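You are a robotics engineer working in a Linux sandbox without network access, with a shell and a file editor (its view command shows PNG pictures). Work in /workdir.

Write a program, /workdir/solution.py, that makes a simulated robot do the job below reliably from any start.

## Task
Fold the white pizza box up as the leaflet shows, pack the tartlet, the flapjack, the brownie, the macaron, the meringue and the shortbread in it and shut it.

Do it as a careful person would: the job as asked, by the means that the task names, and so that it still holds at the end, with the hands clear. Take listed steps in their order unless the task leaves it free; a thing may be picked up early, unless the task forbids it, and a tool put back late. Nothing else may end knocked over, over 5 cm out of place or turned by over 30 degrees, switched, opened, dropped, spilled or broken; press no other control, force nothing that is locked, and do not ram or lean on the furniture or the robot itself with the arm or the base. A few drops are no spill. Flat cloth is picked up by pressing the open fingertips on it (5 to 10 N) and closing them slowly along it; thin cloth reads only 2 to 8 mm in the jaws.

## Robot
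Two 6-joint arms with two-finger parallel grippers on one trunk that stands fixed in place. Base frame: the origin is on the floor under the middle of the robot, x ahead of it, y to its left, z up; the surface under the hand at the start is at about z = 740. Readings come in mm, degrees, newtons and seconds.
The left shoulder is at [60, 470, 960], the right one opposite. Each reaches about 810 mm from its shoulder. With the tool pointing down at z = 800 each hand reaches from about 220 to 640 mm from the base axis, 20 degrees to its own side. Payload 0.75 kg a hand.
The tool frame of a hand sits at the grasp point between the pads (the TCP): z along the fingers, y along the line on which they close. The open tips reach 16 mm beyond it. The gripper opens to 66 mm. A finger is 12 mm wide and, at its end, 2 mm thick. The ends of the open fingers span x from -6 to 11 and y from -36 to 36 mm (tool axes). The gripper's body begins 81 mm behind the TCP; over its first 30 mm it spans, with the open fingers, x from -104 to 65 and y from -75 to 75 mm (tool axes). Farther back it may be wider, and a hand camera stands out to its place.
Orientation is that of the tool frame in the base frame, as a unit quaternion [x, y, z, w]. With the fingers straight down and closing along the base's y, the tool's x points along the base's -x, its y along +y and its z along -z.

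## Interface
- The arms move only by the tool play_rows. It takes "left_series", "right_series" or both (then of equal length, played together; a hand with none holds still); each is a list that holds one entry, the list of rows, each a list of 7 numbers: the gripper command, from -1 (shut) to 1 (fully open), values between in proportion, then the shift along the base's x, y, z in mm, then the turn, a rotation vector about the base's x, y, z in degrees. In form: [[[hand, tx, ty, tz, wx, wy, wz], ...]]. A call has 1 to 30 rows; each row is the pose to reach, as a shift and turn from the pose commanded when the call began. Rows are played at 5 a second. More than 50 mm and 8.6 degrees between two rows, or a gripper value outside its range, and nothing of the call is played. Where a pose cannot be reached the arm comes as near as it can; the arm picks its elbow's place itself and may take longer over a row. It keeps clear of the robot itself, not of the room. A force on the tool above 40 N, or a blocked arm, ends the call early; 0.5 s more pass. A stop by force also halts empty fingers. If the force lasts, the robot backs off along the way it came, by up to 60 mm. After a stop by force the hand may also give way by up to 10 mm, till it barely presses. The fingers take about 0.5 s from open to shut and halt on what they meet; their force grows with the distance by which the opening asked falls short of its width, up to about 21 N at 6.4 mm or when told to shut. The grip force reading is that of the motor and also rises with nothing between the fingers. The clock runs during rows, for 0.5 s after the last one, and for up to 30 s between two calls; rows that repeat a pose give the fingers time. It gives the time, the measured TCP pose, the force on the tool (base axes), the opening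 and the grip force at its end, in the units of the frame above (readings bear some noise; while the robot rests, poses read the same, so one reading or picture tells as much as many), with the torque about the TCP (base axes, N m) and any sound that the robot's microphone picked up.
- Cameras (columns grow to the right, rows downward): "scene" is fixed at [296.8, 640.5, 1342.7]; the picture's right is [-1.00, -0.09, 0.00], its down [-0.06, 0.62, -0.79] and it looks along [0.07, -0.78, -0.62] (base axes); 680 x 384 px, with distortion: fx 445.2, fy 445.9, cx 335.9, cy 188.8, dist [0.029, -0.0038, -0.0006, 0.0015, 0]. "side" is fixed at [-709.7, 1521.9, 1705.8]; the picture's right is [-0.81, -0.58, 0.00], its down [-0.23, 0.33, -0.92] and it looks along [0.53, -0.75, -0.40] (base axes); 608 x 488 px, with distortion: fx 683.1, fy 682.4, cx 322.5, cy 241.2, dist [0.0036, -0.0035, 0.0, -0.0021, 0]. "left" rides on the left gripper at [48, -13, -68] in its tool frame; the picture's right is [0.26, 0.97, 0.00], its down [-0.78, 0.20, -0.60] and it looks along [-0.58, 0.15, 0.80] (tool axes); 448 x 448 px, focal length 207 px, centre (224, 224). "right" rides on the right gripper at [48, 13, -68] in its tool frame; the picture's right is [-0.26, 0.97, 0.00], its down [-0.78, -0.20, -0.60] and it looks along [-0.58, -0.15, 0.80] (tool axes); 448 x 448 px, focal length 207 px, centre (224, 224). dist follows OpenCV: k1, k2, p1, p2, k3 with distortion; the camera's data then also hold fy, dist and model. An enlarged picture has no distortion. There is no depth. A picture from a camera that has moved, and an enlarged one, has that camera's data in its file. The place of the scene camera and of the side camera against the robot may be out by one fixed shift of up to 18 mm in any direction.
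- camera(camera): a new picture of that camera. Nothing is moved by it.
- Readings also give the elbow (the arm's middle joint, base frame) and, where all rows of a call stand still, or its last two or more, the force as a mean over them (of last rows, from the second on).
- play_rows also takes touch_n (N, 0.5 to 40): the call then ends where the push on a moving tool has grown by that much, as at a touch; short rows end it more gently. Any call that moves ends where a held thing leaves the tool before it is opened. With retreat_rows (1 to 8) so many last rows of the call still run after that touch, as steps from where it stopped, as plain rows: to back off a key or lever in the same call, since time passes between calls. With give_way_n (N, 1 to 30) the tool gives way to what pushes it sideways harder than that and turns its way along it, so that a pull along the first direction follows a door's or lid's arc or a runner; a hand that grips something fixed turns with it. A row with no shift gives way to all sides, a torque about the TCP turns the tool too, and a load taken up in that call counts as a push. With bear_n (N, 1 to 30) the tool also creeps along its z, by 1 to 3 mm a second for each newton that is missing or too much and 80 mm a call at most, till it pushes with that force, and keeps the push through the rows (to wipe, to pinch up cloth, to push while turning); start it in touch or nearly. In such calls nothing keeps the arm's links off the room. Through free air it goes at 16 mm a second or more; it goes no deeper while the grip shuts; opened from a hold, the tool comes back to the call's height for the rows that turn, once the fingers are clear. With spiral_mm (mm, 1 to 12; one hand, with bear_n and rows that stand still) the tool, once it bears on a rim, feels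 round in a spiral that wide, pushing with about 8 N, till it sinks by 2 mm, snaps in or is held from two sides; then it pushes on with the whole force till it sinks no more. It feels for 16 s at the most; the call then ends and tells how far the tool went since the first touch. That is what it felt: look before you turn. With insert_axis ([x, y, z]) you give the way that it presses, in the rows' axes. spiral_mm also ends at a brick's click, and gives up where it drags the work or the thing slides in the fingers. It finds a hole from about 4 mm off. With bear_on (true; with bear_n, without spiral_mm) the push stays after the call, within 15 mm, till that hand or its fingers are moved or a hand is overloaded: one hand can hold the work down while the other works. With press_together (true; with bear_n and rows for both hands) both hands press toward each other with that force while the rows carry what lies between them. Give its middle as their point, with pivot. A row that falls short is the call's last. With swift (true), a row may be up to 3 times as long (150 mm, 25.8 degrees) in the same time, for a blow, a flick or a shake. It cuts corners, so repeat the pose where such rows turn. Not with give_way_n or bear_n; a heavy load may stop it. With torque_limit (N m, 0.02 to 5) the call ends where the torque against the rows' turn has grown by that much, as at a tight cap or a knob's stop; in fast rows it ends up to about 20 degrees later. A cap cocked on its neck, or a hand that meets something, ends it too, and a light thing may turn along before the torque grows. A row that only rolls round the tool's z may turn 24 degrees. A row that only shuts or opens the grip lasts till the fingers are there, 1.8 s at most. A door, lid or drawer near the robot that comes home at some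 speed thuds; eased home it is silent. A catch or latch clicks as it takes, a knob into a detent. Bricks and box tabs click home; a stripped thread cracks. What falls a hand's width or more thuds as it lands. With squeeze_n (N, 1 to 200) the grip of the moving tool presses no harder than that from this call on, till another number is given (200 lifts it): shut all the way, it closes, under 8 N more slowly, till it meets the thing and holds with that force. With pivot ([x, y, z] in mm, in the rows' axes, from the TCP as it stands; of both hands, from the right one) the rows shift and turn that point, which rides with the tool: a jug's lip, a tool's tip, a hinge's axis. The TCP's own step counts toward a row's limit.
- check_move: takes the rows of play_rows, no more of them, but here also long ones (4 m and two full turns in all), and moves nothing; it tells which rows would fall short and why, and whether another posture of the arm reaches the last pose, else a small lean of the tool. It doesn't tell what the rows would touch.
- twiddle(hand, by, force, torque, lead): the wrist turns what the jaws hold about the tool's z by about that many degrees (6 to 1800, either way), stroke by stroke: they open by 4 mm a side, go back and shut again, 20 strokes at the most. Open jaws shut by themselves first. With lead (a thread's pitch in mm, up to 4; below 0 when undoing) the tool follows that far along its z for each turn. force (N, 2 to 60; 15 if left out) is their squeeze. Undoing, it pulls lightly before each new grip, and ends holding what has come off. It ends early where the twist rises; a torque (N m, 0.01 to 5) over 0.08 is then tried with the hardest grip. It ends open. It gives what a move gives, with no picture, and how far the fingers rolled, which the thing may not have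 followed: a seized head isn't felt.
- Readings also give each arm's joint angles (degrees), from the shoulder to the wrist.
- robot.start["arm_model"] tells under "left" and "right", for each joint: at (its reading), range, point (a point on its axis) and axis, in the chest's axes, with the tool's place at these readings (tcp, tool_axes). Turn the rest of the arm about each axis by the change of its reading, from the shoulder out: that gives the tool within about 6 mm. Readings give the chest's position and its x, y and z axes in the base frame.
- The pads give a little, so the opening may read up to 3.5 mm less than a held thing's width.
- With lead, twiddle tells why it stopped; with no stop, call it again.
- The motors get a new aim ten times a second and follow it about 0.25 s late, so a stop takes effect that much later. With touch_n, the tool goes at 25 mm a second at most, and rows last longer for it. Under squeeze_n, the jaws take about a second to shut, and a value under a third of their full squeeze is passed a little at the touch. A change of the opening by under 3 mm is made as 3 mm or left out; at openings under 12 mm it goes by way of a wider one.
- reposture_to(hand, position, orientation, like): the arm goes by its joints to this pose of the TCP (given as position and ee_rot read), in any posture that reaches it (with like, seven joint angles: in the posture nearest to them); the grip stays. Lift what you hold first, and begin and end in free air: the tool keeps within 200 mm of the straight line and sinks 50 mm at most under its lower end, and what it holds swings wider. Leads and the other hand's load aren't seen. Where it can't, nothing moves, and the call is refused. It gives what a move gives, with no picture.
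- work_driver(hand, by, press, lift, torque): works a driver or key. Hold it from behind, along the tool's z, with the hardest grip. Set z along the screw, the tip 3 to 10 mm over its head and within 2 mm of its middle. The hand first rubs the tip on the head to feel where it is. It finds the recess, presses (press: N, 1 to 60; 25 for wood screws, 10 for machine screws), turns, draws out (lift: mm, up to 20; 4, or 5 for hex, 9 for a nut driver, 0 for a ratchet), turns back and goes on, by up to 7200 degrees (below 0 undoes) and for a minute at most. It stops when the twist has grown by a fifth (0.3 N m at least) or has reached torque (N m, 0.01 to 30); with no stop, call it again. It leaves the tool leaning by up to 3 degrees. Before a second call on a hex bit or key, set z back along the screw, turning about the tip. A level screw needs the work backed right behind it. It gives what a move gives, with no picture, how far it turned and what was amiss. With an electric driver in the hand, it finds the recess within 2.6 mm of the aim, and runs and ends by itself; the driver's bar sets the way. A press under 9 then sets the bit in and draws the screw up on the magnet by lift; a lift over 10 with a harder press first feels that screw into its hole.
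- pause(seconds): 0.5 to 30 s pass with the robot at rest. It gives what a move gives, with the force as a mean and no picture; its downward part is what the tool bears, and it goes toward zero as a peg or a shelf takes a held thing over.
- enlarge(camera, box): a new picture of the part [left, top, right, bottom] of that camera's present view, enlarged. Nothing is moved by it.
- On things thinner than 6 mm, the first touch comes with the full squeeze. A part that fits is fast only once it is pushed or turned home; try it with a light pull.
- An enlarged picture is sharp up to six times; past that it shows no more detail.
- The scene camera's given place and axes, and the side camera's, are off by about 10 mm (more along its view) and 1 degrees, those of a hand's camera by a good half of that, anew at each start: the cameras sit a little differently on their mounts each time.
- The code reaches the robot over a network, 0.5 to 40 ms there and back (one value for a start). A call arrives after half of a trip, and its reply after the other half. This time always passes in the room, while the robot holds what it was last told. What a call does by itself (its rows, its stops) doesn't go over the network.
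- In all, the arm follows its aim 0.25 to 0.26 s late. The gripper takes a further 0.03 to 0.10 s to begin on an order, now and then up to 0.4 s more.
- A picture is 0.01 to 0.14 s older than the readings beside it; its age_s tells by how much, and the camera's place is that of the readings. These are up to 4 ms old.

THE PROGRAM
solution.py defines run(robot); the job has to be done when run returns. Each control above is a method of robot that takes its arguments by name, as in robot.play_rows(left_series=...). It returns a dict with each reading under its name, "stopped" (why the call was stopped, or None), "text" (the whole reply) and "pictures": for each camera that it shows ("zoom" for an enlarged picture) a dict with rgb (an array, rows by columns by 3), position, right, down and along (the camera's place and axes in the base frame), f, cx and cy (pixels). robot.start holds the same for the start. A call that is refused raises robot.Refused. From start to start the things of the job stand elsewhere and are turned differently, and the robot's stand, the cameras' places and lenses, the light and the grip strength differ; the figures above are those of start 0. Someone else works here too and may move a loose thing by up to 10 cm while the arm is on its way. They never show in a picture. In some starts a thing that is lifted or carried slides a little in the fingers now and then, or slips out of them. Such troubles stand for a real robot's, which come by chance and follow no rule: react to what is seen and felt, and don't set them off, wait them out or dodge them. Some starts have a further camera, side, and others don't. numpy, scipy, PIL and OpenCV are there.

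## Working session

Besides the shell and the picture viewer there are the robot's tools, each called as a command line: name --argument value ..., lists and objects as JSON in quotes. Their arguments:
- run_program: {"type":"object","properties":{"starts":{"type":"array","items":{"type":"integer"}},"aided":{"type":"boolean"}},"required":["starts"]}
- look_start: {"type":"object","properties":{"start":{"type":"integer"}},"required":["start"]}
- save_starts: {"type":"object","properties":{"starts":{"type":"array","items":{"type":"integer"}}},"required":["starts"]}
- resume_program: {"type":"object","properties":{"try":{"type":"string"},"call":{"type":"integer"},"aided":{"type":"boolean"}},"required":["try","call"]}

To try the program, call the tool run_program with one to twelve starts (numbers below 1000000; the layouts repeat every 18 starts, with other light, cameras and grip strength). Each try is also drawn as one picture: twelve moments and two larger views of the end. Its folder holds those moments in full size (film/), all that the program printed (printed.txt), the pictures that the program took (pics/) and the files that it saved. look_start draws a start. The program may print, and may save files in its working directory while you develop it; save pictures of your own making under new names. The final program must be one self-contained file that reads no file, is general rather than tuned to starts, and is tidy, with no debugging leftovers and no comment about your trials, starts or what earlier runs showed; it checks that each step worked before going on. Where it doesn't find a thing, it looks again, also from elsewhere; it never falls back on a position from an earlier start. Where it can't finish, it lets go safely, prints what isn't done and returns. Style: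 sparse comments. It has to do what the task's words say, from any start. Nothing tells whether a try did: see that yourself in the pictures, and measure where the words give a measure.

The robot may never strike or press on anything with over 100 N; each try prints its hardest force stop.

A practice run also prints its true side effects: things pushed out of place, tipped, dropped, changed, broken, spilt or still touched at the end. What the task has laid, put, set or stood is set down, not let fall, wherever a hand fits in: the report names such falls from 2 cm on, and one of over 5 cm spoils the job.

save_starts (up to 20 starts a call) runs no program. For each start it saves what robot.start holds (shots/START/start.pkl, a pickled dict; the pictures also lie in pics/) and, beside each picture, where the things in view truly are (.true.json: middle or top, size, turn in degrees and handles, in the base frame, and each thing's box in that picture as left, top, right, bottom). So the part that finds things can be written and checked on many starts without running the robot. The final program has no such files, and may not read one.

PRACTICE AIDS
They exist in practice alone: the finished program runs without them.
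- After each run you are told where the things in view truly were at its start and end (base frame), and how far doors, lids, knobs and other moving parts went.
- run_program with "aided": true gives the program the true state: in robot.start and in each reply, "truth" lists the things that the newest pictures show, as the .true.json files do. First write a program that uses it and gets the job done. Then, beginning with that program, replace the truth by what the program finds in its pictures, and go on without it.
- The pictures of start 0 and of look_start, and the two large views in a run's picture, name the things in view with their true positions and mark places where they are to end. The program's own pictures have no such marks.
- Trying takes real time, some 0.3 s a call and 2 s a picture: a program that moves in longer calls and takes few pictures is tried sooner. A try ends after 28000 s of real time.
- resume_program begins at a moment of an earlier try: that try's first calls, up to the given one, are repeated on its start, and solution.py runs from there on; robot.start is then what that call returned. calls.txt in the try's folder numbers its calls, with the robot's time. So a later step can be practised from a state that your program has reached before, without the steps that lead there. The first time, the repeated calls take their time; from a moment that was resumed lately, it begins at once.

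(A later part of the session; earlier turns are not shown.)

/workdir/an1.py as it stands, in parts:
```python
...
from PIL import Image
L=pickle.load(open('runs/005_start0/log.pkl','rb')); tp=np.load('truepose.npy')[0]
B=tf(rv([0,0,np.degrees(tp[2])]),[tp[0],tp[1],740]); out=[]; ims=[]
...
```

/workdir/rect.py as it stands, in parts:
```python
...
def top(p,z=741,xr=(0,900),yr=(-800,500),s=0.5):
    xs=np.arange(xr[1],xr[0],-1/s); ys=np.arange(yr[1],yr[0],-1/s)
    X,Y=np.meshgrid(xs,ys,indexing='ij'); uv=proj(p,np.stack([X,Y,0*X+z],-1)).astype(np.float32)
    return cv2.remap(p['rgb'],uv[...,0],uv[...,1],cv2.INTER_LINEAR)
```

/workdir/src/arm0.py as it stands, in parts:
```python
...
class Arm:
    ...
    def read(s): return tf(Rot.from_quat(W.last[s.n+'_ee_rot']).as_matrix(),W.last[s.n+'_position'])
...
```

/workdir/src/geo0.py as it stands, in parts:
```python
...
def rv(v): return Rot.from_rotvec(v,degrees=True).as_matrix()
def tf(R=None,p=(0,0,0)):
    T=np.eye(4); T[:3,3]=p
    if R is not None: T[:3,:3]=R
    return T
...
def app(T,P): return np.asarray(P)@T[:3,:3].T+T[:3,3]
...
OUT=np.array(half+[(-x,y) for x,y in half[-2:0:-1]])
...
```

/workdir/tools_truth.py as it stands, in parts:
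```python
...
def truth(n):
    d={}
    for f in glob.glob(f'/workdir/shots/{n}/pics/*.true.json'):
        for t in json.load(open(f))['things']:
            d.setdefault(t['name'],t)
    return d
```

```bash
cd /workdir; cat src/geo0.py src/kin0.py src/start0.py src/arm0.py src/prim0.py
```

```text
import numpy as np, cv2
from scipy.spatial.transform import Rotation as Rot
def rv(v): return Rot.from_rotvec(v,degrees=True).as_matrix()
def tf(R=None,p=(0,0,0)):
    T=np.eye(4); T[:3,3]=p
    if R is not None: T[:3,:3]=R
    return T
def about(pt,ax,deg):
    R=rv(np.asarray(ax,float)*deg); return tf(R,pt-R@np.asarray(pt,float))
def app(T,P): return np.asarray(P)@T[:3,:3].T+T[:3,3]
def camT(p): return tf(np.array([p['right'],p['down'],p['along']]).T,p['position'])
def project(p,T,P):
    c=(P-T[:3,3])@T[:3,:3]; z=np.maximum(c[...,2],1e-3); x=c[...,0]/z;y=c[...,1]/z
    if 'dist' in p:
        k1,k2,p1,p2,k3=p['dist']; r=np.minimum(x*x+y*y,3); s=1+k1*r+k2*r*r+k3*r**3
        x,y=x*s+2*p1*x*y+p2*(r+2*x*x),y*s+p1*(r+2*y*y)+2*p2*x*y
    return np.stack([p['f']*x+p['cx']-.5,p.get('fy',p['f'])*y+p['cy']-.5],-1)
half=[(0,-205.4),(40,-205.4),(41,-208.4),(70.5,-208.4),(71.5,-205.4),(95.5,-205.4),(99,-161.4),(99,-154.6),(102.6,-154.6),(102.6,-106.6),(104.5,-103.2),(104.6,-161.7),(137.5,-161.7),(147.3,-142),(147.3,-103.2),(149.6,-103.2),(149.6,103.2),(147.8,103.2),(147.8,138.5),(137.8,157.8),(105,157.8),(104.8,103.2),(101.6,106.4),(101.6,154.6),(98.2,154.6),(98.3,160.4),(106.1,162.4),(115,169.2),(127.1,185.5),(137.4,204),(137.4,335),(98.4,350),(98,357.4),(92.2,357.4),(80.8,397),(0,397)]
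OUT=np.array(half+[(-x,y) for x,y in half[-2:0:-1]])
SLOTS=[np.array([(37.8,-101.4),(37.8,-97.1),(74,-97.1),(74,-101.4)])+[dx,0] for dx in (0,-111.8)]
def samples(step=5):
    P=[];N=[]
    for poly in [OUT]+SLOTS:
        for a,b in zip(poly,np.roll(poly,-1,0)):
            L=np.linalg.norm(b-a)
            if L<8: continue
            n=max(1,int(L/step)); d=(b-a)/L
            for t in (np.arange(n)+.5)/n:
                q=a+(b-a)*t
                if 100<abs(q[0])<106 and abs(d[1])>.9 and 103<abs(q[1])<162: continue
                P.append([*q,2.8]); N.append([d[1],-d[0],0])
    return np.array(P),np.array(N)
SP,SN=samples()
FING=np.array([(5.1,0,16),(-5.1,0,16),(5.1,2.2,16),(-5.1,2.2,16),(15.5,6,-38),(17,20,-38),(26,8,-50),(26,22,-50),(-29,8,-54),(-29,22,-54),(-22,8,-72),(15,8,-72),(-22,22,-72),(15,22,-72)])
def finger_mask(p,mount,w,grow=6):
    m=np.zeros(p['rgb'].shape[:2],np.uint8)
    for s in (1,-1):
        for part in (FING[:6],FING[[0,1,2,3,4,5,8,9]],FING[4:]):
            F=(part+[0,w/2,0])*[1,s,1]
            uv=np.clip(project(p,mount,F),-3000,3000).astype(np.int32); cv2.fillConvexPoly(m,cv2.convexHull(uv),1)
    return cv2.dilate(m,np.ones((2*grow+1,)*2,np.uint8))>0
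def sample(img,uv): return cv2.remap(img,uv[...,0].astype(np.float32),uv[...,1].astype(np.float32),cv2.INTER_LINEAR,borderMode=cv2.BORDER_REPLICATE)
def fit_flat(p,T0,B,mask,ranges=(30,30,20,12,8,5,3,3),P=None,N=None,prior=(15,5),sign=1):
    g=cv2.GaussianBlur(np.log(p['rgb'].astype(np.float32).mean(2)+10),(0,0),.8); H,W=g.shape
    P=app(B,SP if P is None else P); N=(SN if N is None else N)@B[:3,:3].T
    x=np.zeros(6); cam=lambda x:tf(rv(x[3:])@T0[:3,:3],T0[:3,3]+x[:3])
    D=np.cross(N,B[:3,2])
    for r in ranges:
        T=cam(x); uv=project(p,T,P); t=project(p,T,P+D)-uv; n=np.stack([t[:,1],-t[:,0]],1); n/=np.linalg.norm(n,axis=1)[:,None]+1e-9
        n*=np.sign(((project(p,T,P+N)-uv)*n).sum(1))[:,None]
        ok=(uv>3).all(1)&(uv[:,0]<W-4)&(uv[:,1]<H-4)&((P-T[:3,3])@T[:3,2]>10)
        ok[ok]&=~mask[uv[ok,1].astype(int),uv[ok,0].astype(int)]
        k=np.arange(-r-1,r+1.1,.5); U=uv[ok,None]+k[None,:,None]*n[ok,None]
        pr=sample(g,U); gr=sign*(pr[:,:-2]-pr[:,2:])*(sample(mask.astype(np.float32),U)[:,1:-1]<.5); k=k[1:-1]
        i=np.clip((np.minimum(gr,.25)*np.exp(-.5*(k/r)**2)+.05*gr).argmax(1),1,len(k)-2); j=np.arange(len(i))
        for _ in range(3): i=np.clip(i+(gr[j,i+1]>gr[j,i])-(gr[j,i-1]>gr[j,i]),1,len(k)-2)
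        a,b,c=gr[j,i-1],gr[j,i],gr[j,i+1]; d=k[i]+.25*np.clip((a-c)/np.minimum(a-2*b+c,-1e-6),-1,1)
        good=b>.06; Pk=P[ok][good]; nk=n[ok][good]; tgt=((uv[ok]*n[ok]).sum(1)+d)[good]
        f=lambda x:(project(p,cam(x),Pk)*nk).sum(1)-tgt
        pw=np.repeat(1/np.array(prior),3)
        for it in range(4):
            e=f(x); J=np.stack([(f(x+h*.01)-e)/.01 for h in np.eye(6)],1); sc=max(r/(2+it),.6); w=1/(1+(e/sc)**2)**2/sc**2/3
            A=J.T@(J*w[:,None])+np.diag(pw**2); x=x-np.linalg.solve(A,J.T@(w*e)+pw**2*x)
    e=f(x)
    return cam(x),dict(n=int(ok.sum()),inl=int((abs(e)<1).sum()),rms=float(np.sqrt(np.mean(e[abs(e)<1]**2))),cov=np.linalg.inv(A),uv=project(p,cam(x),P[ok]),x=x)
JI=[0,1,3,4,5,6]
class Kin:
    def __init__(s,start,n):
        m=start['arm_model'][n]; s.at=np.array(m['at'])[JI]; s.pt=np.array(m['point'])[JI]+[0,0,960]
        s.ax=np.array(m['axis'])[JI]; s.ax/=np.linalg.norm(s.ax,axis=1)[:,None]; s.lim=np.array(m['range'])[JI]
        U,_,V=np.linalg.svd(np.array(m['tool_axes']).T); s.T0=tf(U@V,np.array(m['tcp'])+[0,0,960])
    def chain(s,q):
        T=np.eye(4); pts=[];axs=[]
        for i in range(6):
            pts.append(app(T,s.pt[i])); axs.append(T[:3,:3]@s.ax[i]); T=T@about(s.pt[i],s.ax[i],q[i]-s.at[i])
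        return T@s.T0,np.array(pts),np.array(axs)
    def fk(s,q): return s.chain(q)[0]
    def jac(s,q):
        T,p,a=s.chain(q); return T,np.vstack([np.cross(a,T[:3,3]-p).T*np.pi/180,a.T])
    def grav(s,q):
        T,p,a=s.chain(q)
        ms=[(1,.79,.3*p[1]+.7*p[2]),(2,.32,.65*p[2]+.35*p[4]),(3,.41,.17*p[2]+.83*p[4]),(4,.12,app(T,[0,0,-160])),(5,.62,app(T,[-25,0,-100]))]
        return np.array([sum(m*np.cross(c-p[i],[0,0,-9.81e-3])@a[i] for j,m,c in ms if j>=i) for i in range(6)])
    def ik(s,T,q):
        q=np.array(q,float)
        for _ in range(40):
            C,J=s.jac(q); e=np.r_[T[:3,3]-C[:3,3],Rot.from_matrix(T[:3,:3]@C[:3,:3].T).as_rotvec(degrees=True)]
            if abs(e).max()<.02: break
            W=np.array([1,1,1,3,3,3.]); A=J*W[:,None]; d=np.linalg.solve(A.T@A+.02*np.eye(6),A.T@(e*W))
            q=np.clip(q+d*min(1,20/abs(d).max()),s.lim[:,0],s.lim[:,1])
        return q,abs(e).max()
START0={'arm_model': {'left': {'at': [51.25, 13.56, 0.0, 82.19, 0.04, 85.56, 50.98], 'range': [[-175.0, 175.0], [-104.0, 70.0], [0.0, 0.0], [2.0, 178.0], [-175.0, 175.0], [-105.0, 126.0], [-175.0, 175.0]], 'point': [[60.0, 470.0, -48.1], [60.0, 470.0, 0.0], [60.0, 470.0, 0.0], [140.3, 370.0, 277.7], [264.8, 214.8, 257.6], [327.1, 137.2, 247.6], [325.5, 139.0, 142.9]], 'axis': [[0.0, 0.0, -1.0], [0.7799, 0.6259, 0.0], [0.0, 0.0, 0.0], [0.7799, 0.6259, 0.0], [-0.6227, 0.776, 0.1003], [0.7799, 0.6259, -0.0006], [0.0148, -0.0175, 0.9997]], 'slides': [False, False, False, False, False, False, False], 'tcp': [324.2, 140.7, 47.9], 'tool_axes': [[-0.9999, 0.0039, 0.0141], [0.0041, 0.9998, 0.0174], [-0.014, 0.0175, -0.9997]]}, 'right': {'at': [51.09, 12.06, 0.0, 79.77, 0.04, 89.39, 50.9], 'range': [[-175.0, 175.0], [-104.0, 70.0], [0.0, 0.0], [2.0, 178.0], [-175.0, 175.0],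 [-105.0, 126.0], [-175.0, 175.0]], 'point': [[60.0, -470.0, -48.0], [60.0, -470.0, 0.0], [60.0, -470.0, 0.0], [135.9, -375.9, 280.9], [261.5, -220.4, 274.6], [324.3, -142.6, 271.4], [322.8, -144.3, 166.7]], 'axis': [[0.0, 0.0, 1.0], [-0.7781, 0.6281, 0.0], [0.0, 0.0, 0.0], [-0.7781, 0.6281, 0.0], [0.6278, 0.7777, -0.0318], [-0.7781, 0.6281, 0.0007], [-0.0139, -0.016, -0.9998]], 'slides': [False, False, False, False, False, False, False], 'tcp': [321.6, -145.8, 71.7], 'tool_axes': [[-0.9999, -0.0024, 0.0131], [-0.0026, 0.9999, -0.0159], [-0.0131, -0.016, -0.9998]]}}, 'pictures': {'scene': {'position': [296.8, 640.5, 1342.7], 'right': [-0.9956, -0.0941, 0.0], 'down': [-0.0582, 0.6159, -0.7857], 'along': [0.0739, -0.7822, -0.6187], 'f': 445.2, 'cx': 335.9, 'cy': 188.8, 'fy': 445.9, 'dist': [0.029, -0.0038, -0.0006, 0.0015, 0.0], 'model': 'radial', 'age_s': 0.045}, 'side': {'position': [-709.7, 1521.9, 1705.8], 'right': [-0.8145, -0.5802, 0.0], 'down': [-0.2326, 0.3266, -0.9161], 'along': [0.5315, -0.7462, -0.401], 'f': 683.1, 'cx': 322.5, 'cy': 241.2, 'fy': 682.4, 'dist': [0.0036, -0.0035, 0.0, -0.0021, 0.0], 'model': 'radial', 'age_s': 0.04}}}
START0['pictures']['scene']['rgb']=np.zeros((384,680));START0['pictures']['side']['rgb']=np.zeros((488,608))
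import pickle,time,os
np.set_printoptions(suppress=True,linewidth=200,precision=1)
CAL={'right':([0.97,-0.22,0.44,-3.85,-2.78,1.53],[-7.1,5.5,-1.5,-.3,-.3,.1]),'left':([0.2,1.43,-0.27,-0.16,-2.14,2.67],[-6.1,-.6,1.2,-.2,-1,0])}
def rvec(R): return Rot.from_matrix(R).as_rotvec(degrees=True)
def down(yaw=0,tilt=(0,0,0)): return rv(tilt)@rv([0,0,yaw])@np.diag([-1.,1,-1])
def lerp(A,B,t): return tf(rv(t*rvec(B[:3,:3]@A[:3,:3].T))@A[:3,:3],A[:3,3]+t*(B[:3,3]-A[:3,3]))
class W: last=None; n=0; snap={}; arms={}; robot=None; ang={}; quiet=False; log=[]
BOX=tf(rv([0,0,-174.6]),[452.2,-228.2,740])
def call(name,**kw):
    W.n+=1; r=getattr(W.robot,name)(**kw)
    if 'right_position' in r: W.last=r
    return r
def snap(): W.snap[W.n]=pickle.dumps((BOX,{n:{k:v for k,v in a.__dict__.items() if k!='K'} for n,a in W.arms.items()},{k:v for k,v in W.last.items() if k!='pictures'}))
KP=np.array([1.8,4.8,4.0,1.0,1.8,.6])
class Arm:
    def __init__(s,n,st=None):
        s.n=n; s.K=Kin(START0,n); W.arms[n]=s
        if st: s.__dict__.update(st); return
        s.off=np.array(CAL[n][0]); b=CAL[n][1]; s.B=tf(None,b[:3]+s.K.pt[1])@tf(rv(b[3:]))@tf(None,-s.K.pt[1])
        s.cmd=s.read(); s.w=W.last[n+'_width']; s.F=np.zeros(3)
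        s.bp=np.array([.33,.9,.45,.25,.2,.35]); s.bm=np.array([-.33,-.7,-.85,-.25,-.2,-.35])
        call('reposture_to',hand=n,position=list(map(float,s.cmd[:3,3])),orientation=list(map(float,Rot.from_matrix(s.cmd[:3,:3]).as_quat())))
        s.qc=s.q(); s.goal=s.true(); s.qg=s.q()
    def read(s): return tf(Rot.from_quat(W.last[s.n+'_ee_rot']).as_matrix(),W.last[s.n+'_position'])
    def q(s): return s.K.ik(s.read(),np.array(W.last[s.n+'_joint angles'])[JI])[0]
    def true(s): return s.B@s.K.fk(s.q()+s.off)
    def width(s): return W.last[s.n+'_width']
    def solve(s,T,q):
        q,e=s.K.ik(np.linalg.inv(s.B)@T,q+s.off)
        if e>1: print('UNREACHABLE',s.n,round(e,1))
        return q-s.off
    def rows(s,Ts,ws=None,press=0):
        rows=[]; s.q0=qe=s.q(); q=qe.copy(); qe=qe.copy(); s.run=np.zeros(6); C=s.cmd
        Fs=np.array(press,float); Fs=np.array([0,0,-Fs]) if Fs.ndim==0 else Fs
        Fs=np.broadcast_to(Fs,(len(Ts),3))@BOX[:3,:3].T
        for i,T in enumerate(Ts):
            q=s.solve(T,q); d=q-qe; mv=abs(d)>.06
            s.run=np.where(mv,np.where(s.run*d>0,s.run+d,d),s.run); qe=np.where(mv,q,qe)
            mid=(s.bp+s.bm)/2
            if Fs[i].any():
                J=s.K.jac(q)[1]; qc=q+np.where(mv,np.where(d>0,s.bp,s.bm),mid)+J[:3].T@Fs[i]*180/np.pi/1000/KP
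            else: qc=np.where(s.run>0,qe+s.bp,np.where(s.run<0,qe+s.bm,np.clip(s.qc,qe+.7*s.bm+.3*s.bp,qe+.7*s.bp+.3*s.bm)))
            C=s.K.fk(qc)
            if ws is not None: s.w=float(np.clip(ws[i],0,66))
            rows.append([s.w/33-1,*map(float,C[:3,3]-s.cmd[:3,3]),*map(float,rvec(C[:3,:3]@s.cmd[:3,:3].T))])
        s.cmd=C; s.qc=qc; s.goal=Ts[-1]; s.F=Fs[-1]; s.loaded=bool(Fs.any())
        return rows
    def after(s,tag,free):
        q=s.q(); d=s.qc-q
        if 'measured one' in W.last['text']: s.cmd=s.read(); s.qc=q; s.report(tag); s.goal=s.true(); return
        if free and not s.loaded:
            k=np.where(abs(s.run)>.1,.7,0); moved=abs(q-s.q0)>.1
            s.bp=np.where((s.run>0)&(moved|(d>s.bp)),s.bp+k*(d-s.bp),s.bp); s.bm=np.where((s.run<0)&(moved|(d<s.bm)),s.bm+k*(d-s.bm),s.bm)
        s.report(tag)
    def play(s,Ts,ws=None,tag='',free=True,press=0,**kw):
        call('play_rows',**{s.n+'_series':[s.rows(Ts,ws,press)]},**kw); s.after(tag,free); snap()
        return W.last
    def report(s,tag=''):
        T=s.true(); G=s.goal; tip=[0,0,16]; Rb=BOX[:3,:3].T
        extra=[l for l in W.last['text'].split('\n') if 'sound' in l or 'heard' in l]
        W.log.append((W.n,s.n,tag,T,G,{k:v for k,v in W.last.items() if k!='pictures'}))
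        if tag or extra or W.last['stopped']:
            print(f"#{W.n}",s.n[0],tag,app(np.linalg.inv(BOX),app(T,tip)),'e',Rb@(app(T,tip)-app(G,tip)),'F',(Rb@W.last[s.n+'_ft_force']).round().astype(int),(Rb@W.last[s.n+'_torque']*100).round().astype(int),'w',s.width(),W.last[s.n+'_finger_force'],(W.last['stopped'] or '')[:90],*extra)
    def path(s,T,step=30,astep=7,hold=0):
        A=s.goal; n=int(max(1,np.ceil(np.linalg.norm(T[:3,3]-A[:3,3])/step),np.ceil(np.linalg.norm(rvec(T[:3,:3]@A[:3,:3].T))/astep)))
        return [lerp(A,T,min(i,n)/n) for i in range(1,n+1+hold)]
    def go(s,T,w=None,step=30,astep=7,hold=0,**kw):
        Ts=s.path(T,step,astep,hold)
        while Ts:
            s.play(Ts[:30],None if w is None else [w]*30,**kw); Ts=Ts[30:]
    def settle(s,n=2,tol=.7):
        for _ in range(n):
            if np.linalg.norm(app(s.true(),[0,0,16])-app(s.goal,[0,0,16]))<tol: break
            s.play([s.goal])
def tipT(P,R,y=0):
    R=BOX[:3,:3]@R; return tf(R,app(BOX,P)-R@[0,y,16])
def zoom(P,half=110,cam='scene'):
    p=START0['pictures'][cam]; P=app(BOX,P); u,v=project(p,camT(p),P); h=half*p['f']/np.linalg.norm(P-p['position']); H,Wd=p['rgb'].shape[:2]; w=h*Wd/H
    r=call('enlarge',camera=cam,box=[int(max(0,u-w)),int(max(0,v-h)),int(min(Wd,u+w)),int(min(H,v+h))]); angles(r); return r
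def angles(r):
    T=r.get('truth') or []; A={t['name'][16:]:t['now'] for t in T if 'now' in t}
    print('   ',{k:v for k,v in A.items() if abs(v)>.4 and abs(v-W.ang.get(k,0))>.15 or abs(v-W.ang.get(k,0))>.5},*[(t['centre'],t['yaw'],t['tilt']) for t in T if t['name']=='white pizza box']); W.ang.update(A)
def hz(n='right',box=(100,60,360,320)):
    r=call('enlarge',camera=n,box=list(box)); angles(r); return r
def rebox(r):
    for t in r.get('truth') or []:
        if t['name']=='white pizza box':
            d=np.array(t['centre'][:2])-BOX[:2,3]
            if abs(d).max()>1.2: BOX[:2,3]+=d
            a=np.degrees(np.arctan2(BOX[1,0],BOX[0,0])); da=(t['yaw']-a+180)%360-180
            if abs(da)>1: BOX[:3,:3]=rv([0,0,t['yaw']])
def inbox(A): return np.linalg.inv(BOX)@A.true()
def run(robot):
    W.robot=robot; W.last=robot.start
    if RESUME:
        B,st,W.last=pickle.loads(RESUME[1]); BOX[:]=B; W.n=RESUME[0]; R=Arm('right',st['right']); L=Arm('left',st['left'])
    else: R=Arm('right'); L=Arm('left')
    try: main(R,L)
    finally: pickle.dump((W.snap,W.log),open('log.pkl','wb'))
def cs(a): return np.array([np.cos(np.radians(a)),np.sin(np.radians(a))])
def polar(th,r,off=1.4): return np.array([0,1.4])+r*cs(th)+off*cs(th-90)
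class Flap:
    def __init__(s,A,name,H,deg,L,sgn=1):
        s.A=A; s.name=name; s.F=tf(rv([0,0,deg]),[*H,0]); s.L=L; s.sgn=sgn
    def P(s,x,psi,w,z=2.8):
        R=s.F[:3,:3]@down(-90*s.sgn,[0,-psi,0])
        return tipT(app(s.F,[x,0,z+2.2*max(0,cs(psi)[1])]),R,-s.sgn*w/2)
    def look(s,half=60):
        r=zoom(app(s.F,[10,0,20]),half); return r
    def play(s,x,seq,press,tag,push=0):
        Ts=[];ws=[]; prev=s.state
        for psi,w,sq in seq:
            n=int(max(1,np.ceil(abs(psi-prev[0])/5),np.ceil(abs(w-prev[1])/6)))
            for t in np.arange(1,n+1)/n:
                p,ww,q=np.array(prev)*(1-t)+t*np.array([psi,w,sq]); Ts.append(s.P(x,p,ww)); ws.append(ww-q)
            prev=(psi,w,sq)
        s.state=prev
        s.A.play(Ts,ws,press=s.F[:3,:3]@[-push,0,-press] if press else 0,tag=tag)
    def land(s,x,psi,w,press,high=None):
        A=s.A
        if high: A.go(s.P(x,psi,w,high),w=w)
        A.go(s.P(x,psi,w,9),w=w,step=15); A.settle(2,1)
        A.go(s.P(x,psi,w),press=press,hold=1,tag='land'); s.state=(psi,w,0)
    def touch(s,x,th,psi):
        e=polar(th,s.L)-[x,2.8]; d=e@cs(psi+90); return e@cs(psi)-.115*max(d,0),d
    def roll(s,x,th0,psi0,psis):
        from scipy.optimize import brentq
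        d0=s.touch(x,th0,psi0)[1]; out=[]
        for a in psis:
            th=brentq(lambda t:s.touch(x,t,a)[1]-d0,a-20,a+90); out.append((a,s.touch(x,th,a)[0],th))
        return out
    def bite(s):
        A=s.A; x=-12; w0=s.L-x; v=-np.degrees(2.7/(w0+2))
        s.land(x,v,min(65,w0+7),22,30)
        s.play(x,[(v,w0,1),(v,w0,8),(v,w0,8),(v,w0,8)],24,'close')
        r=s.roll(x,0,v,[4,10,16,22,28,34,40,45])
        s.play(x,[(a,w,q) for (a,w,t),q in zip(r,(10,11,11,10,8,7,6,6))],26,'bite',2); s.look()
        s.play(x,[(45,w0+6,0),(20,w0+8,0),(0,w0+8,0)],8,'open'); rebox(s.look())
    def lift(s):
        a,w,q=s.state; s.A.go(s.A.goal@tf(None,[0,0,-5]))
    def over(s,top=125):
        th=W.ang[s.name]; x=max(-s.L-5,polar(th,s.L)[0]+3.5-66-.115*s.L*cs(th)[1])
        s.lift(); s.land(x,0,66,14); w1=s.touch(x,th,0)[0]; print('   x',x,w1)
        seq=[(0,w1,3)]; d0=s.touch(x,th,0)[1]
        for t in np.arange(th+10,top+5,10):
            e=polar(t,s.L)-[x,2.8]; n=np.hypot(*e); a=min(45,np.degrees(np.arctan2(e[1],e[0])-np.arcsin(min(1,d0/n))))
            a=max(a,seq[-1][0]); seq.append((a,s.touch(x,t,a)[0],3))
        seq.append(seq[-1]); print('  ',np.array(seq)[::2,:2].T.round().tolist())
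        s.play(x,seq,16,'over'); s.look()
        s.play(x,[(a,w+2,0) for a,w,q in seq[-3::-2]]+[(0,66,0)],7,'open'); rebox(s.look())
    def flat(s,last=172):
        x=-s.L-5; s.lift(); s.land(x,0,66,14); seq=[]
        for t,r in ((80,20),(95,27),(110,30),(125,31),(140,31),(152,29),(162,27),(last,25),(last+4,25),(last+4,25)):
            d=polar(t,r)-[x,2.8]; seq.append((np.degrees(np.arctan2(d[1],d[0])),np.hypot(*d),0))
        s.play(x,seq[:5],14,'flat'); s.look()
        s.play(x,seq[5:],16,'flat'); s.look()
        s.play(x,seq[-4::-1]+[(5,66,0)],7,'back'); s.look()
    def away(s):
        s.A.go(tf(None,[0,0,70])@s.A.goal,step=20); rebox(s.look())
```

```bash
cd /workdir; cat rect.py tools_truth.py mont.py; python3 -c "
from tools_truth import truth
import json
t=truth(0)
for k,v in t.items(): print(k, {a:b for a,b in v.items() if a not in('name','box')})
"
```

```text
import numpy as np, cv2, pickle
def proj(p,P):
    d=P-np.array(p['position']); x=d@np.array(p['right']); y=d@np.array(p['down']); z=d@np.array(p['along'])
    z=np.where(z<1,1e-3,z); x=x/z;y=y/z
    if 'dist' in p:
        k1,k2,p1,p2,k3=p['dist']; r=np.minimum(x*x+y*y,3); s=1+k1*r+k2*r*r+k3*r**3
        x,y=x*s+2*p1*x*y+p2*(r+2*x*x),y*s+p1*(r+2*y*y)+2*p2*x*y
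    return np.stack([p['f']*x+p['cx'],p.get('fy',p['f'])*y+p['cy']],-1)
def top(p,z=741,xr=(0,900),yr=(-800,500),s=0.5):
    xs=np.arange(xr[1],xr[0],-1/s); ys=np.arange(yr[1],yr[0],-1/s)
    X,Y=np.meshgrid(xs,ys,indexing='ij'); uv=proj(p,np.stack([X,Y,0*X+z],-1)).astype(np.float32)
    return cv2.remap(p['rgb'],uv[...,0],uv[...,1],cv2.INTER_LINEAR)
import json,glob
def truth(n):
    d={}
    for f in glob.glob(f'/workdir/shots/{n}/pics/*.true.json'):
        for t in json.load(open(f))['things']:
            d.setdefault(t['name'],t)
    return d
import sys,glob
from PIL import Image, ImageDraw
def mont(fs,out,cols=3,w=None):
    ims=[Image.open(f).convert('RGB') for f in fs]
    if w: ims=[i.resize((w,int(i.height*w/i.width)),Image.LANCZOS) for i in ims]
    W=max(i.width for i in ims);H=max(i.height for i in ims)
    cols=min(cols,len(ims))
    M=Image.new('RGB',(W*cols,H*((len(ims)+cols-1)//cols)))
    for k,(i,f) in enumerate(zip(ims,fs)):
        ImageDraw.Draw(i).text((3,3),f.split('/')[-1][:-4],fill=(0,255,0)); M.paste(i,((k%cols)*W,(k//cols)*H))
    M.save(out)
if __name__=='__main__':
    run=sorted(glob.glob('runs/*'))[-1] if sys.argv[1]=='-' else glob.glob(f'runs/{int(sys.argv[1]):03d}*')[0]
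    fs=[]
    for pat in sys.argv[2].split(','): fs+=[f for f in sorted(glob.glob(f'{run}/pics/{pat}.png')) if '/000_' not in f]
    print(run,len(fs))
    mont(sorted(fs),'v/m.png',int(sys.argv[3]) if len(sys.argv)>3 else 3,int(sys.argv[4]) if len(sys.argv)>4 else None)
white pizza box {'centre': [452.0, -228.0, 741.0], 'size': [203.0, 213.0, 3.0], 'yaw': -175.0, 'tilt': 0, 'foot_top_z': [740.0, 743.0]}
tartlet {'centre': [434.0, 248.0, 753.0], 'size': [50.0, 50.0, 18.0], 'yaw': -114.0, 'tilt': 0, 'foot_top_z': [744.0, 762.0]}
white pizza box inside {'top': [452.0, -230.0, 743.0], 'size': [176.0, 176.0], 'yaw': -175.0}
flapjack {'centre': [395.0, 176.0, 753.0], 'size': [60.0, 32.0, 18.0], 'yaw': -30.0, 'tilt': 0, 'foot_top_z': [744.0, 762.0]}
brownie {'centre': [510.0, 208.0, 754.0], 'size': [44.0, 44.0, 20.0], 'yaw': -123.0, 'tilt': 0, 'foot_top_z': [744.0, 764.0]}
macaron {'centre': [471.0, 135.0, 754.0], 'size': [42.0, 42.0, 21.0], 'yaw': -111.0, 'tilt': 0, 'foot_top_z': [744.0, 765.0]}
meringue {'centre': [586.0, 167.0, 754.0], 'size': [44.0, 44.0, 21.0], 'yaw': -25.0, 'tilt': 0, 'foot_top_z': [744.0, 765.0]}
shortbread {'centre': [547.0, 95.0, 752.0], 'size': [66.0, 26.0, 16.0], 'yaw': -32.0, 'tilt': 0, 'foot_top_z': [744.0, 760.0]}
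white pizza box right front ear {'centre': [315.0, -108.0, 741.0], 'handles': [[317.0, -85.0, 741.0]], 'moves': 'turns', 'axis': [1.0, 0.09, 0.0], 'pivot': [317.0, -137.0, 741.0], 'now': -0.0, 'shut_open': [90.0, 0.0]}
white pizza box right side {'centre': [327.0, -240.0, 741.0], 'moves': 'turns', 'axis': [-0.09, 1.0, 0.0], 'pivot': [351.0, -238.0, 741.0], 'now': 0.0, 'shut_open': [90.0, 0.0]}
white pizza box front wall {'centre': [440.0, -98.0, 741.0], 'moves': 'turns', 'axis': [1.0, 0.09, 0.0], 'pivot': [442.0, -122.0, 741.0], 'now': -0.0, 'shut_open': [90.0, 0.0]}
small baking tray {'centre': [490.0, 171.0, 744.0], 'size': [175.0, 270.0, 8.0], 'yaw': -118.0, 'tilt': 0, 'foot_top_z': [740.0, 748.0]}
white pizza box wall top {'centre': [437.0, -70.0, 741.0], 'moves': 'turns', 'axis': [1.0, 0.09, 0.0], 'pivot': [437.0, -74.0, 741.0], 'now': 0.0, 'shut_open': [90.0, 0.0]}
white pizza box inner wall {'centre': [435.0, -44.0, 741.0], 'handles': [[433.0, -28.0, 741.0]], 'moves': 'turns', 'axis': [1.0, 0.09, 0.0], 'pivot': [437.0, -67.0, 741.0], 'now': 0.0, 'shut_open': [90.0, 0.0]}
white pizza box right back ear {'centre': [339.0, -369.0, 741.0], 'handles': [[346.0, -389.0, 741.0]], 'moves': 'turns', 'axis': [-1.0, -0.09, 0.0], 'pivot': [336.0, -343.0, 741.0], 'now': 0.0, 'shut_open': [90.0, 0.0]}
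white pizza box left front ear {'centre': [564.0, -84.0, 741.0], 'handles': [[553.0, -62.0, 741.0]], 'moves': 'turns', 'axis': [1.0, 0.09, 0.0], 'pivot': [568.0, -113.0, 741.0], 'now': -0.0, 'shut_open': [90.0, 0.0]}
```

View /workdir/start0/pics/000_side.png

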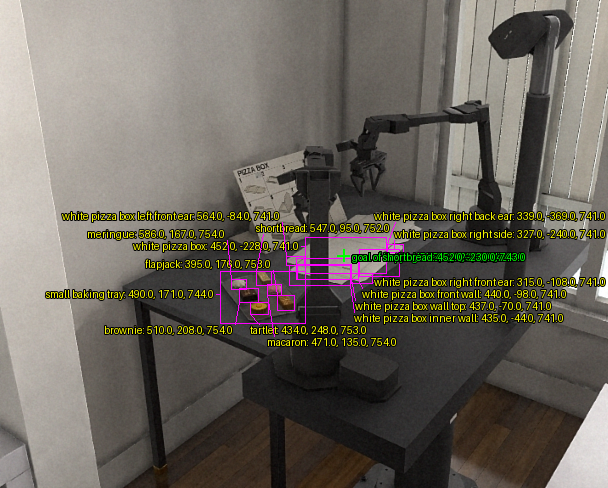

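View /workdir/start0/pics/000_scene.png

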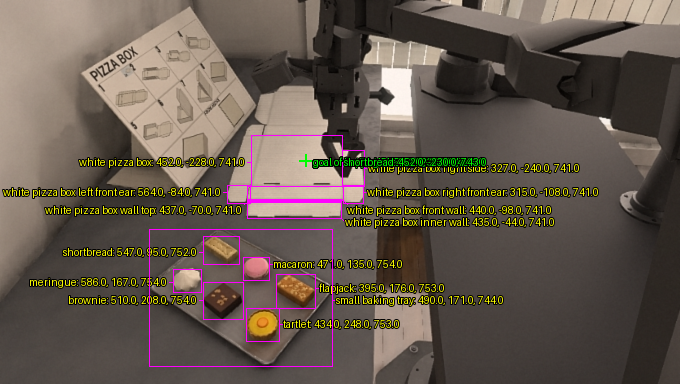

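```bash
cd /workdir; cat > lay.py <<'E'
import numpy as np, cv2, pickle,sys
exec(open('src/geo0.py').read())
from rect import top
from tools_truth import truth
tp=np.load('truepose.npy'); print(tp.shape)
ims=[]
s=.33
for n in range(18):
    st=pickle.load(open(f'shots/{n}/start.pkl','rb'))
    im=top(st['pictures']['scene'],741,(50,900),(-850,500),s).copy()
    px=lambda P:np.stack([(500-np.asarray(P)[...,1])*s,(900-np.asarray(P)[...,0])*s],-1).astype(np.int32)
    B=tf(rv([0,0,tp[n][2]]),[*tp[n][:2],740])
    cv2.polylines(im,[px(app(B,np.c_[OUT,0*OUT[:,0]]))],1,(0,255,0))
    t=truth(n)
    if 'small baking tray' in t:
        k=t['small baking tray']; T=tf(rv([0,0,k['yaw']]),k['centre']); a,b=np.array(k['size'][:2])/2
        cv2.polylines(im,[px(app(T,[[a,b,0],[-a,b,0],[-a,-b,0],[a,-b,0]]))],1,(255,255,0))
    for y in (470,-470):
        for D,c in ((620,(255,0,0)),(720,(255,0,255))): cv2.circle(im,tuple(map(int,px([60,y]))),int(D*s),c)
    cv2.putText(im,str(n),(5,20),0,.7,(0,255,255),2)
    ims.append(im)
M=np.vstack([np.hstack(ims[i:i+3]) for i in range(0,18,3)])
cv2.imwrite('v/lay.png',M[...,::-1]); print(M.shape)
E
python3 lay.py
```

```text
(18, 3)
(1686, 1338, 3)
```

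View /workdir/v/lay.png

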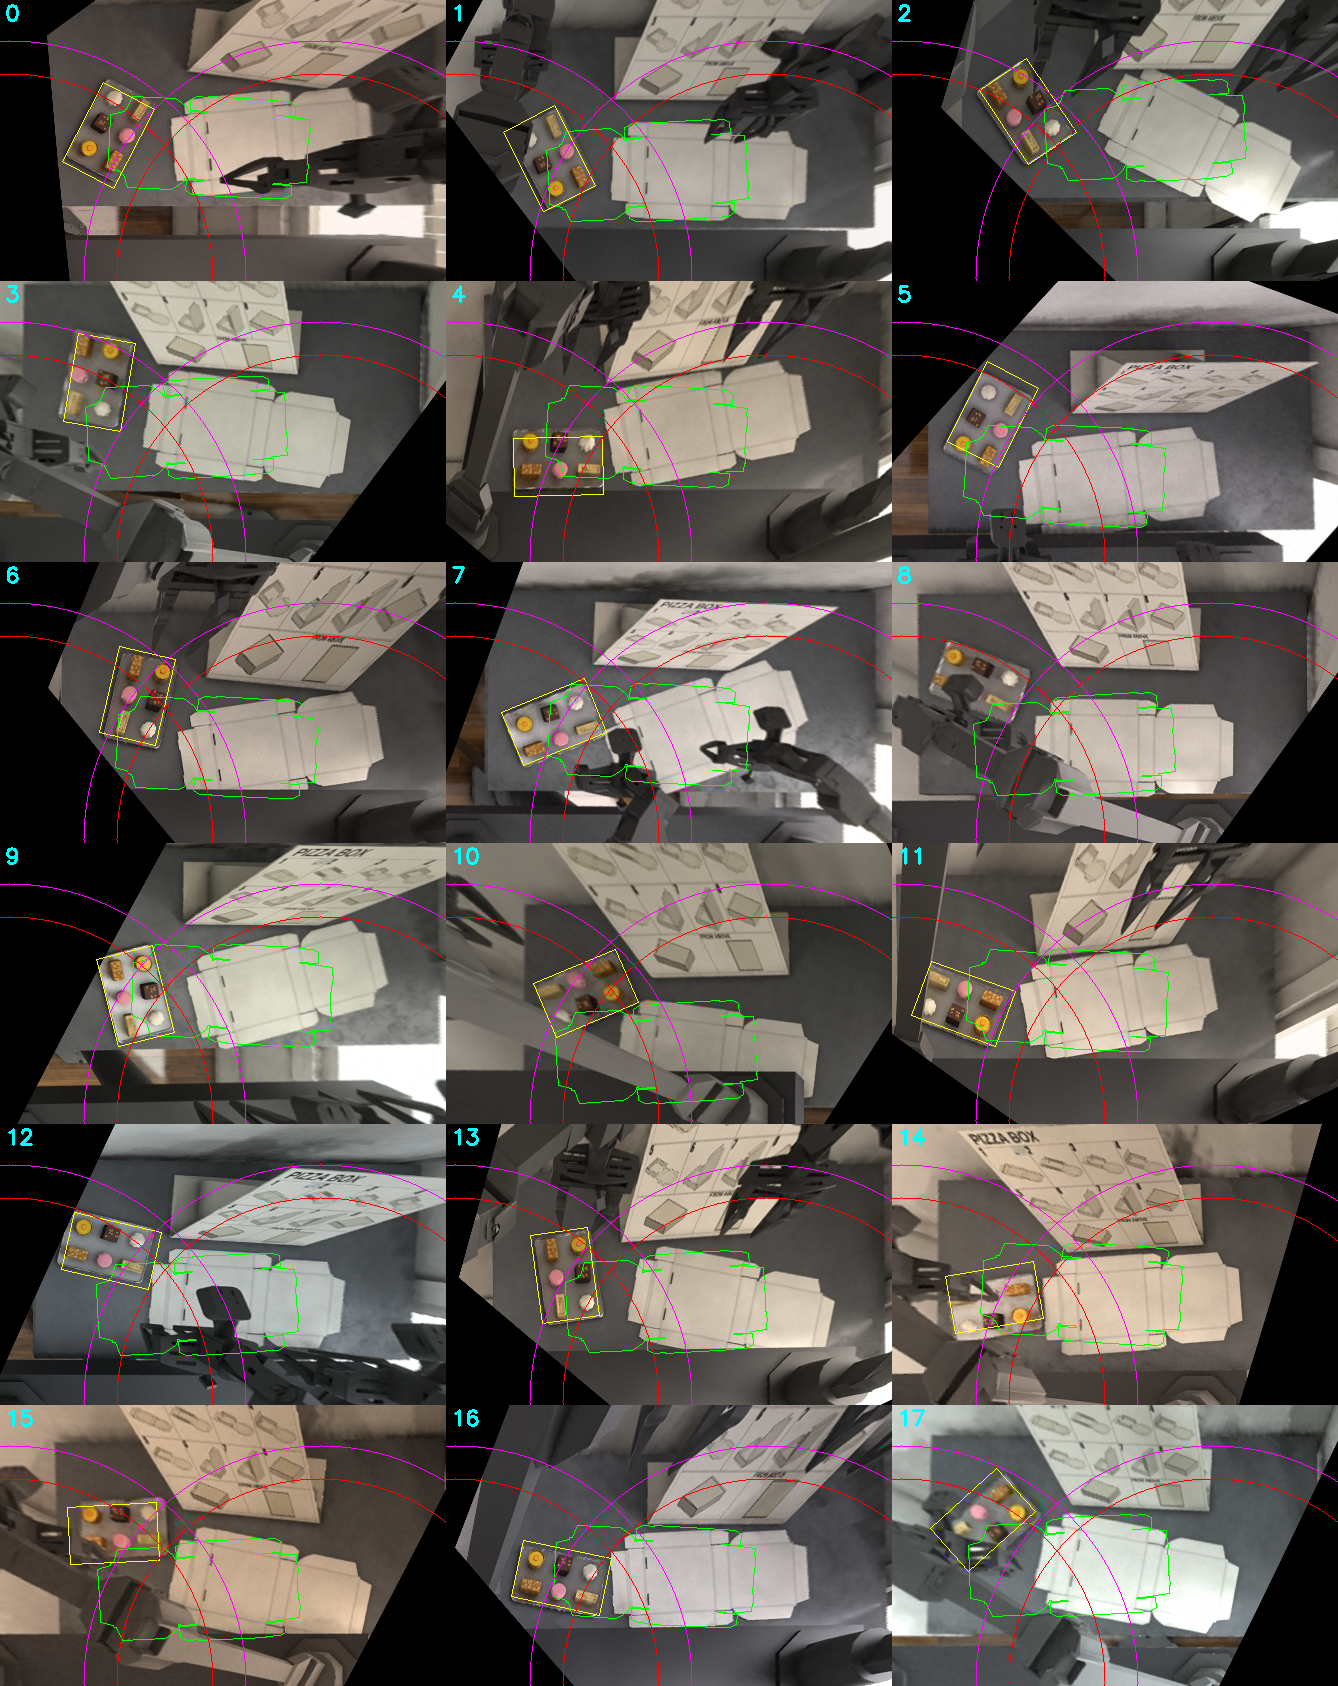

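```bash
cd /workdir; for r in 015 016 021 022 023; do echo == $r; ls runs/${r}_start0 | tr '\n' ' '; sed -n '/^def main/,/^RESUME/p' runs/${r}_start0/*.py 2>/dev/null | cut -c1-220 | grep -v '^RESUME'; done; cut -c1-150 runs/023_start0/printed.txt | tail -22; tail -3 runs/023_start0/calls.txt | cut -c1-200
```

```text
== 015
calls.txt film film.png log.pkl pics printed.txt solution.py def main(R,L):
    rebox(zoom([120,0,30],50))
    x=91
    def P(psi,w,z=2.8): return tipT([x,0,z],down(-90,[0,-psi,0]),-w/2)
    v=-2.5
    R.go(P(20,64,10),w=64); R.go(P(v,64,10),w=64); R.settle(2)
    R.go(P(v,64),press=24,hold=1,tag='press')
    R.play([P(v,w) for w in (62,60,58,57,57)],[60,56,52,50,50],press=26,tag='close');  zoom([120,0,30],50)
    w=R.width(); a0=v
    for top in (8,14,20,26,34,42):
        th=np.radians((top+2.5)*1.17+5); d=np.hypot(101.5+48.1*np.cos(th)-(149.6-w),48.1*np.sin(th)-1.4)
        R.play([P(a,d) for a in np.linspace(a0,top,4)[1:]],[d-9.5]*3,press=[-2,0,-28],tag='turn'); r=zoom([120,0,30],50); a0=top
        if W.last['right_finger_force']<5: break
    w=R.width()
    R.play([P(top,w) for w in np.linspace(w,66,8)],np.linspace(w,66,8),press=8,tag='open'); zoom([120,0,30],70)
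    call('pause',seconds=5); zoom([120,0,30],70)
== 016
calls.txt film film.png log.pkl pics printed.txt solution.py def main(R,L):
    rebox(zoom([120,0,30],50))
    x=95
    def P(psi,w,z=2.8): return tipT([x,0,z],down(-90,[0,-psi,0]),-w/2)
    def E(th): return np.array([101.5-x,-1.4])+48.1*np.array([np.cos(np.radians(th)),np.sin(np.radians(th))])+1.4*np.array([np.sin(np.radians(th)),-np.cos(np.radians(th))])
    def wd(th,psi):
        e=E(th); c,s=np.cos(np.radians(psi)),np.sin(np.radians(psi)); d=e@[-s,c]; return e@[c,s]-.115*d,d
    from scipy.optimize import brentq
    for k in range(3):
        th0=W.ang['right side']
        R.go(P(20,64,10),w=64); R.go(P(0,64,10),w=64); R.settle(1)
        w0,d0=wd(th0,0)
        R.go(P(0,62),press=20,hold=1,tag='press')
        R.play([P(0,w) for w in np.linspace(62,w0,5)],np.linspace(60,w0-3,5),press=22,tag='close');  zoom([120,0,30],50)
        d0+=2
        for seg in ([5,10,15,20,25],[30,35,40,45,48]):
            ths=[brentq(lambda t:wd(t,a)[1]-min(d0,44),a,a+80) for a in seg]; ws=[wd(t,a)[0] for t,a in zip(ths,seg)]
            R.play([P(a,w) for a,w in zip(seg,ws)],np.array(ws)-7,press=24,tag='turn'); print(ths[-1],ws[-1]); zoom([120,0,30],50)
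        if k:
            w=R.width(); ws=np.linspace(w,3,8)
            R.play([P(48,w) for w in ws],ws-5,press=22,tag='shut'); zoom([120,0,30],50)
        w=R.width()
        R.play([P(48,w) for w in np.linspace(w,66,10)],np.linspace(w,66,10),press=8,tag='open'); rebox(zoom([120,0,30],70))
== 021
calls.txt film film.png log.pkl pics printed.txt solution.py def main(R,L):
    f=Flap(R,'right lid wing',(98.3,270),0,39.1); f.away()
    s=f; x=-s.L-6; s.land(x,0,66,20,40); seq=[]; s.look()
    for t,r in ((80,14),(95,22),(110,27),(125,30),(140,31),(152,30),(162,29),(170,28),(176,27),(180,27),(180,27)):
        d=polar(t,r)-[x,2.8]; seq.append((np.degrees(np.arctan2(d[1],d[0])),np.hypot(*d),0))
    s.play(x,seq[:4],20,'flat'); s.look()
    s.play(x,seq[4:6],20,'flat'); s.look()
    s.play(x,seq[6:8],20,'flat'); s.look()
    s.play(x,seq[8:],22,'flat'); s.look()
    s.play(x,seq[-4::-1]+[(5,66,0)],7,'back'); s.look()
    f.away()
== 022
calls.txt film film.png log.pkl pics printed.txt solution.py def main(R,L):
    f=Flap(R,'right lid wing',(98.3,270),0,39.1); s=f
    def O(t,r,psi,w):
        p=polar(t,r); return tipT(app(s.F,[p[0],0,p[1]]),s.F[:3,:3]@down(-90,[0,-psi,0]),w/2)
    R.play([O(140,25,a,24) for a in (38,32,26,20,14,8,2,-4,-10)],press=3,tag='untilt'); s.look()
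    for t,F in ((150,5),(160,8),(168,8),(176,10),(180,16),(180,24)):
        R.play([O(t,25,-10,24)]*2,press=F,tag='press'); s.look()
    call('pause',seconds=10)
    R.play([O(t,25,-10,24) for t in (170,160,150,135,120,105,90,80,70)],tag='back'); s.look()
    f.away()
== 023
calls.txt film film.png log.pkl pics printed.txt solution.py def main(R,L):
    f=Flap(R,'right lid wing',(98.3,270),0,39.1); s=f
    def O(t,r,psi,w):
        p=polar(t,r); return tipT(app(s.F,[p[0],0,p[1]]),s.F[:3,:3]@down(-90,[0,-psi,0]),w/2)
    ws=(20,22,24,26,28,30)
    R.play([O(162,24,a,w) for a,w in zip((17,11,5,0,-5,-8),ws)],ws,press=8,tag='untilt'); s.look()
    for t,F in ((168,8),(176,10),(180,16),(180,24)):
        R.play([O(t,24,-8,30)]*2,press=F,tag='press'); s.look()
    R.play([O(t,24,-8,30) for t in (170,160,150,135,120,105,90,80,70)],tag='back'); s.look()
    f.away()
#49 r untilt [ 65.8 270.2  12.4] e [4.7 0.2 0.2] F [ 2  0 10] [ -1 -26  -2] w 31.0 1.6 
    {'right lid wing': 140.5, 'left lid wing': 0.5} ([470.0, -223.0, 742.0], -171.0, 0)
#51 r press [ 64.4 270.2  10.8] e [4.2 0.2 0.9] F [ 4 -1 11] [ -5 -22  -7] w 30.7 1.1 
    {'right lid wing': 150.5} ([470.0, -223.0, 742.0], -171.0, 0)
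#53 r press [ 62.9 270.1   7.5] e [3.3 0.1 1. ] F [ 4  0 11] [  6 -10  -5] w 30.1 0.4 
    {'right lid wing': 168.9} ([470.0, -223.0, 742.0], -171.0, 0)
#55 r press [ 62.4 270.4   6.8] e [3.  0.4 1.9] F [ 5  0 21] [  7 -40   2] w 30.7 1.7 
    {'right lid wing': 172.0} ([470.0, -223.0, 742.0], -171.0, 0)
#57 r press [ 62.4 270.5   6.8] e [3.  0.5 1.9] F [ 4  0 28] [ 13 -49  -1] w 30.4 0.7 
    {} ([470.0, -223.0, 742.0], -171.0, 0)
#59 r back [ 92.3 270.7  27.3] e [-0.7  0.7  1.8] F [-3  1 -1] [-2 -3  3] w 30.1 0.1 
    {'right lid wing': 95.3} ([474.0, -222.0, 741.0], -170.0, 0)
    {'right lid wing': 94.5} ([474.0, -222.0, 741.0], -171.0, 0)
60 71.7 s enlarge
61 73.0 s play_rows
62 73.0 s enlarge
```

```bash
cd /workdir; sed -n '/^def main/,/^RESUME/p' solution.py | cut -c1-220; cut -c1-130 runs/016_start0/printed.txt | tail -32; python3 -c "
import numpy as np; print(np.load('truepose.npy')[:3])"
```

```text
def main(R,L):
    f=Flap(R,'right lid wing',(98.3,270),0,39.1); s=f
    def O(t,r,psi,w):
        p=polar(t,r); return tipT(app(s.F,[p[0],0,p[1]]),s.F[:3,:3]@down(-90,[0,-psi,0]),w/2)
    ws=(20,22,24,26,28,30)
    R.play([O(162,24,a,w) for a,w in zip((17,11,5,0,-5,-8),ws)],ws,press=8,tag='untilt'); s.look()
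    for t,F in ((168,8),(176,10),(180,16),(180,24)):
        R.play([O(t,24,-8,30)]*2,press=F,tag='press'); s.look()
    R.play([O(t,24,-8,30) for t in (170,160,150,135,120,105,90,80,70)],tag='back'); s.look()
    f.away()
RESUME= (48, b'\x80\x04\x95\'\x1c\x00\x00\x00\x00\x00\x00\x8c\x16numpy._core.multiarray\x94\x8c\x0c_reconstruct\x94\x93\x94\x8c\x05numpy\x94\x8c\x07ndarray\x94\x93\x94K\x00\x85\x94C\x01b\x94\x87\x94R\x94(K\x01K\x04K\x04\
#57 r open [117.7   1.   27.2] e [ 0.7  1.  -0.1] F [0 1 9] [-16   2  -5] w 63.4 0.0 
    {'right side': 33.6} ([469.0, -227.0, 742.0], -177.0, 0)
#62 r press [126.9   1.5   2.9] e [0.9 1.5 0.1] F [ 4  3 21] [19 63 -9] w 64.3 0.1 
#63 r close [118.7   1.5   2.9] e [1.4 1.5 0.1] F [ 5  2 23] [ 9 54 -8] w 42.6 2.2 
    {'right side': 34.0} ([467.0, -227.0, 741.0], -177.0, 0)
#65 r turn [112.4   0.8  10.3] e [-0.6  0.8 -0.9] F [ 4  2 26] [20 51  0] w 33.3 0.0 
65.33817801401283 39.873175505116784
    {'right side': 72.8} ([467.0, -227.0, 741.0], -177.0, 0)
#67 r turn [106.    0.4  14.3] e [-1.2  0.4 -2. ] F [ 4  0 24] [-8 17 -5] w 28.8 0.1 
91.06193825982419 36.41149552810983
    {'right side': 100.5} ([467.0, -227.0, 741.0], -177.0, 0)
#69 r shut [98.7  1.1  4.4] e [2.7 1.1 0.4] F [ 7  3 28] [-23 -10 -43] w 2.9 19.6 
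    {'right side': 138.3, 'right back ear': -6.8, 'right front ear': -6.8} ([466.0, -228.0, 741.0], -177.0, 0)
#71 r open [115.5  -0.   27.6] e [-1.6 -0.   0.3] F [-5 -1  7] [12  7 29] w 64.6 0.1 
    {'right side': 72.2, 'right back ear': -0.1, 'right front ear': -0.2} ([471.0, -225.0, 741.0], -177.0, 0)
#76 r press [128.1   2.2   3. ] e [2.1 2.2 0.2] F [ 4  3 20] [18 67 -9] w 65.0 0.0 
#77 r close [111.4   1.4   2.9] e [7.6 1.4 0.1] F [10  4 28] [15 22 -5] w 12.8 0.1 
    {'right side': 78.4} ([461.0, -226.0, 741.0], -178.0, 0)
Traceback (most recent call last):
  File "solution.py", line 191, in run
    try: main(R,L)
         ~~~~^^^^^
  File "solution.py", line 209, in main
    ths=[brentq(lambda t:wd(t,a)[1]-min(d0,44),a,a+80) for a in seg]; ws=[wd(t,a)[0] for t,a in zip(ths,seg)]
         ~~~~~~^^^^^^^^^^^^^^^^^^^^^^^^^^^^^^^^^^^^^^^
ValueError: f(a) and f(b) must have different signs
[[ 452.07258355 -227.95225055   -3.0471345 ]
 [ 383.26797782 -205.67580791    3.10527687]
 [ 505.0024359  -362.56004334    2.67740773]]
```

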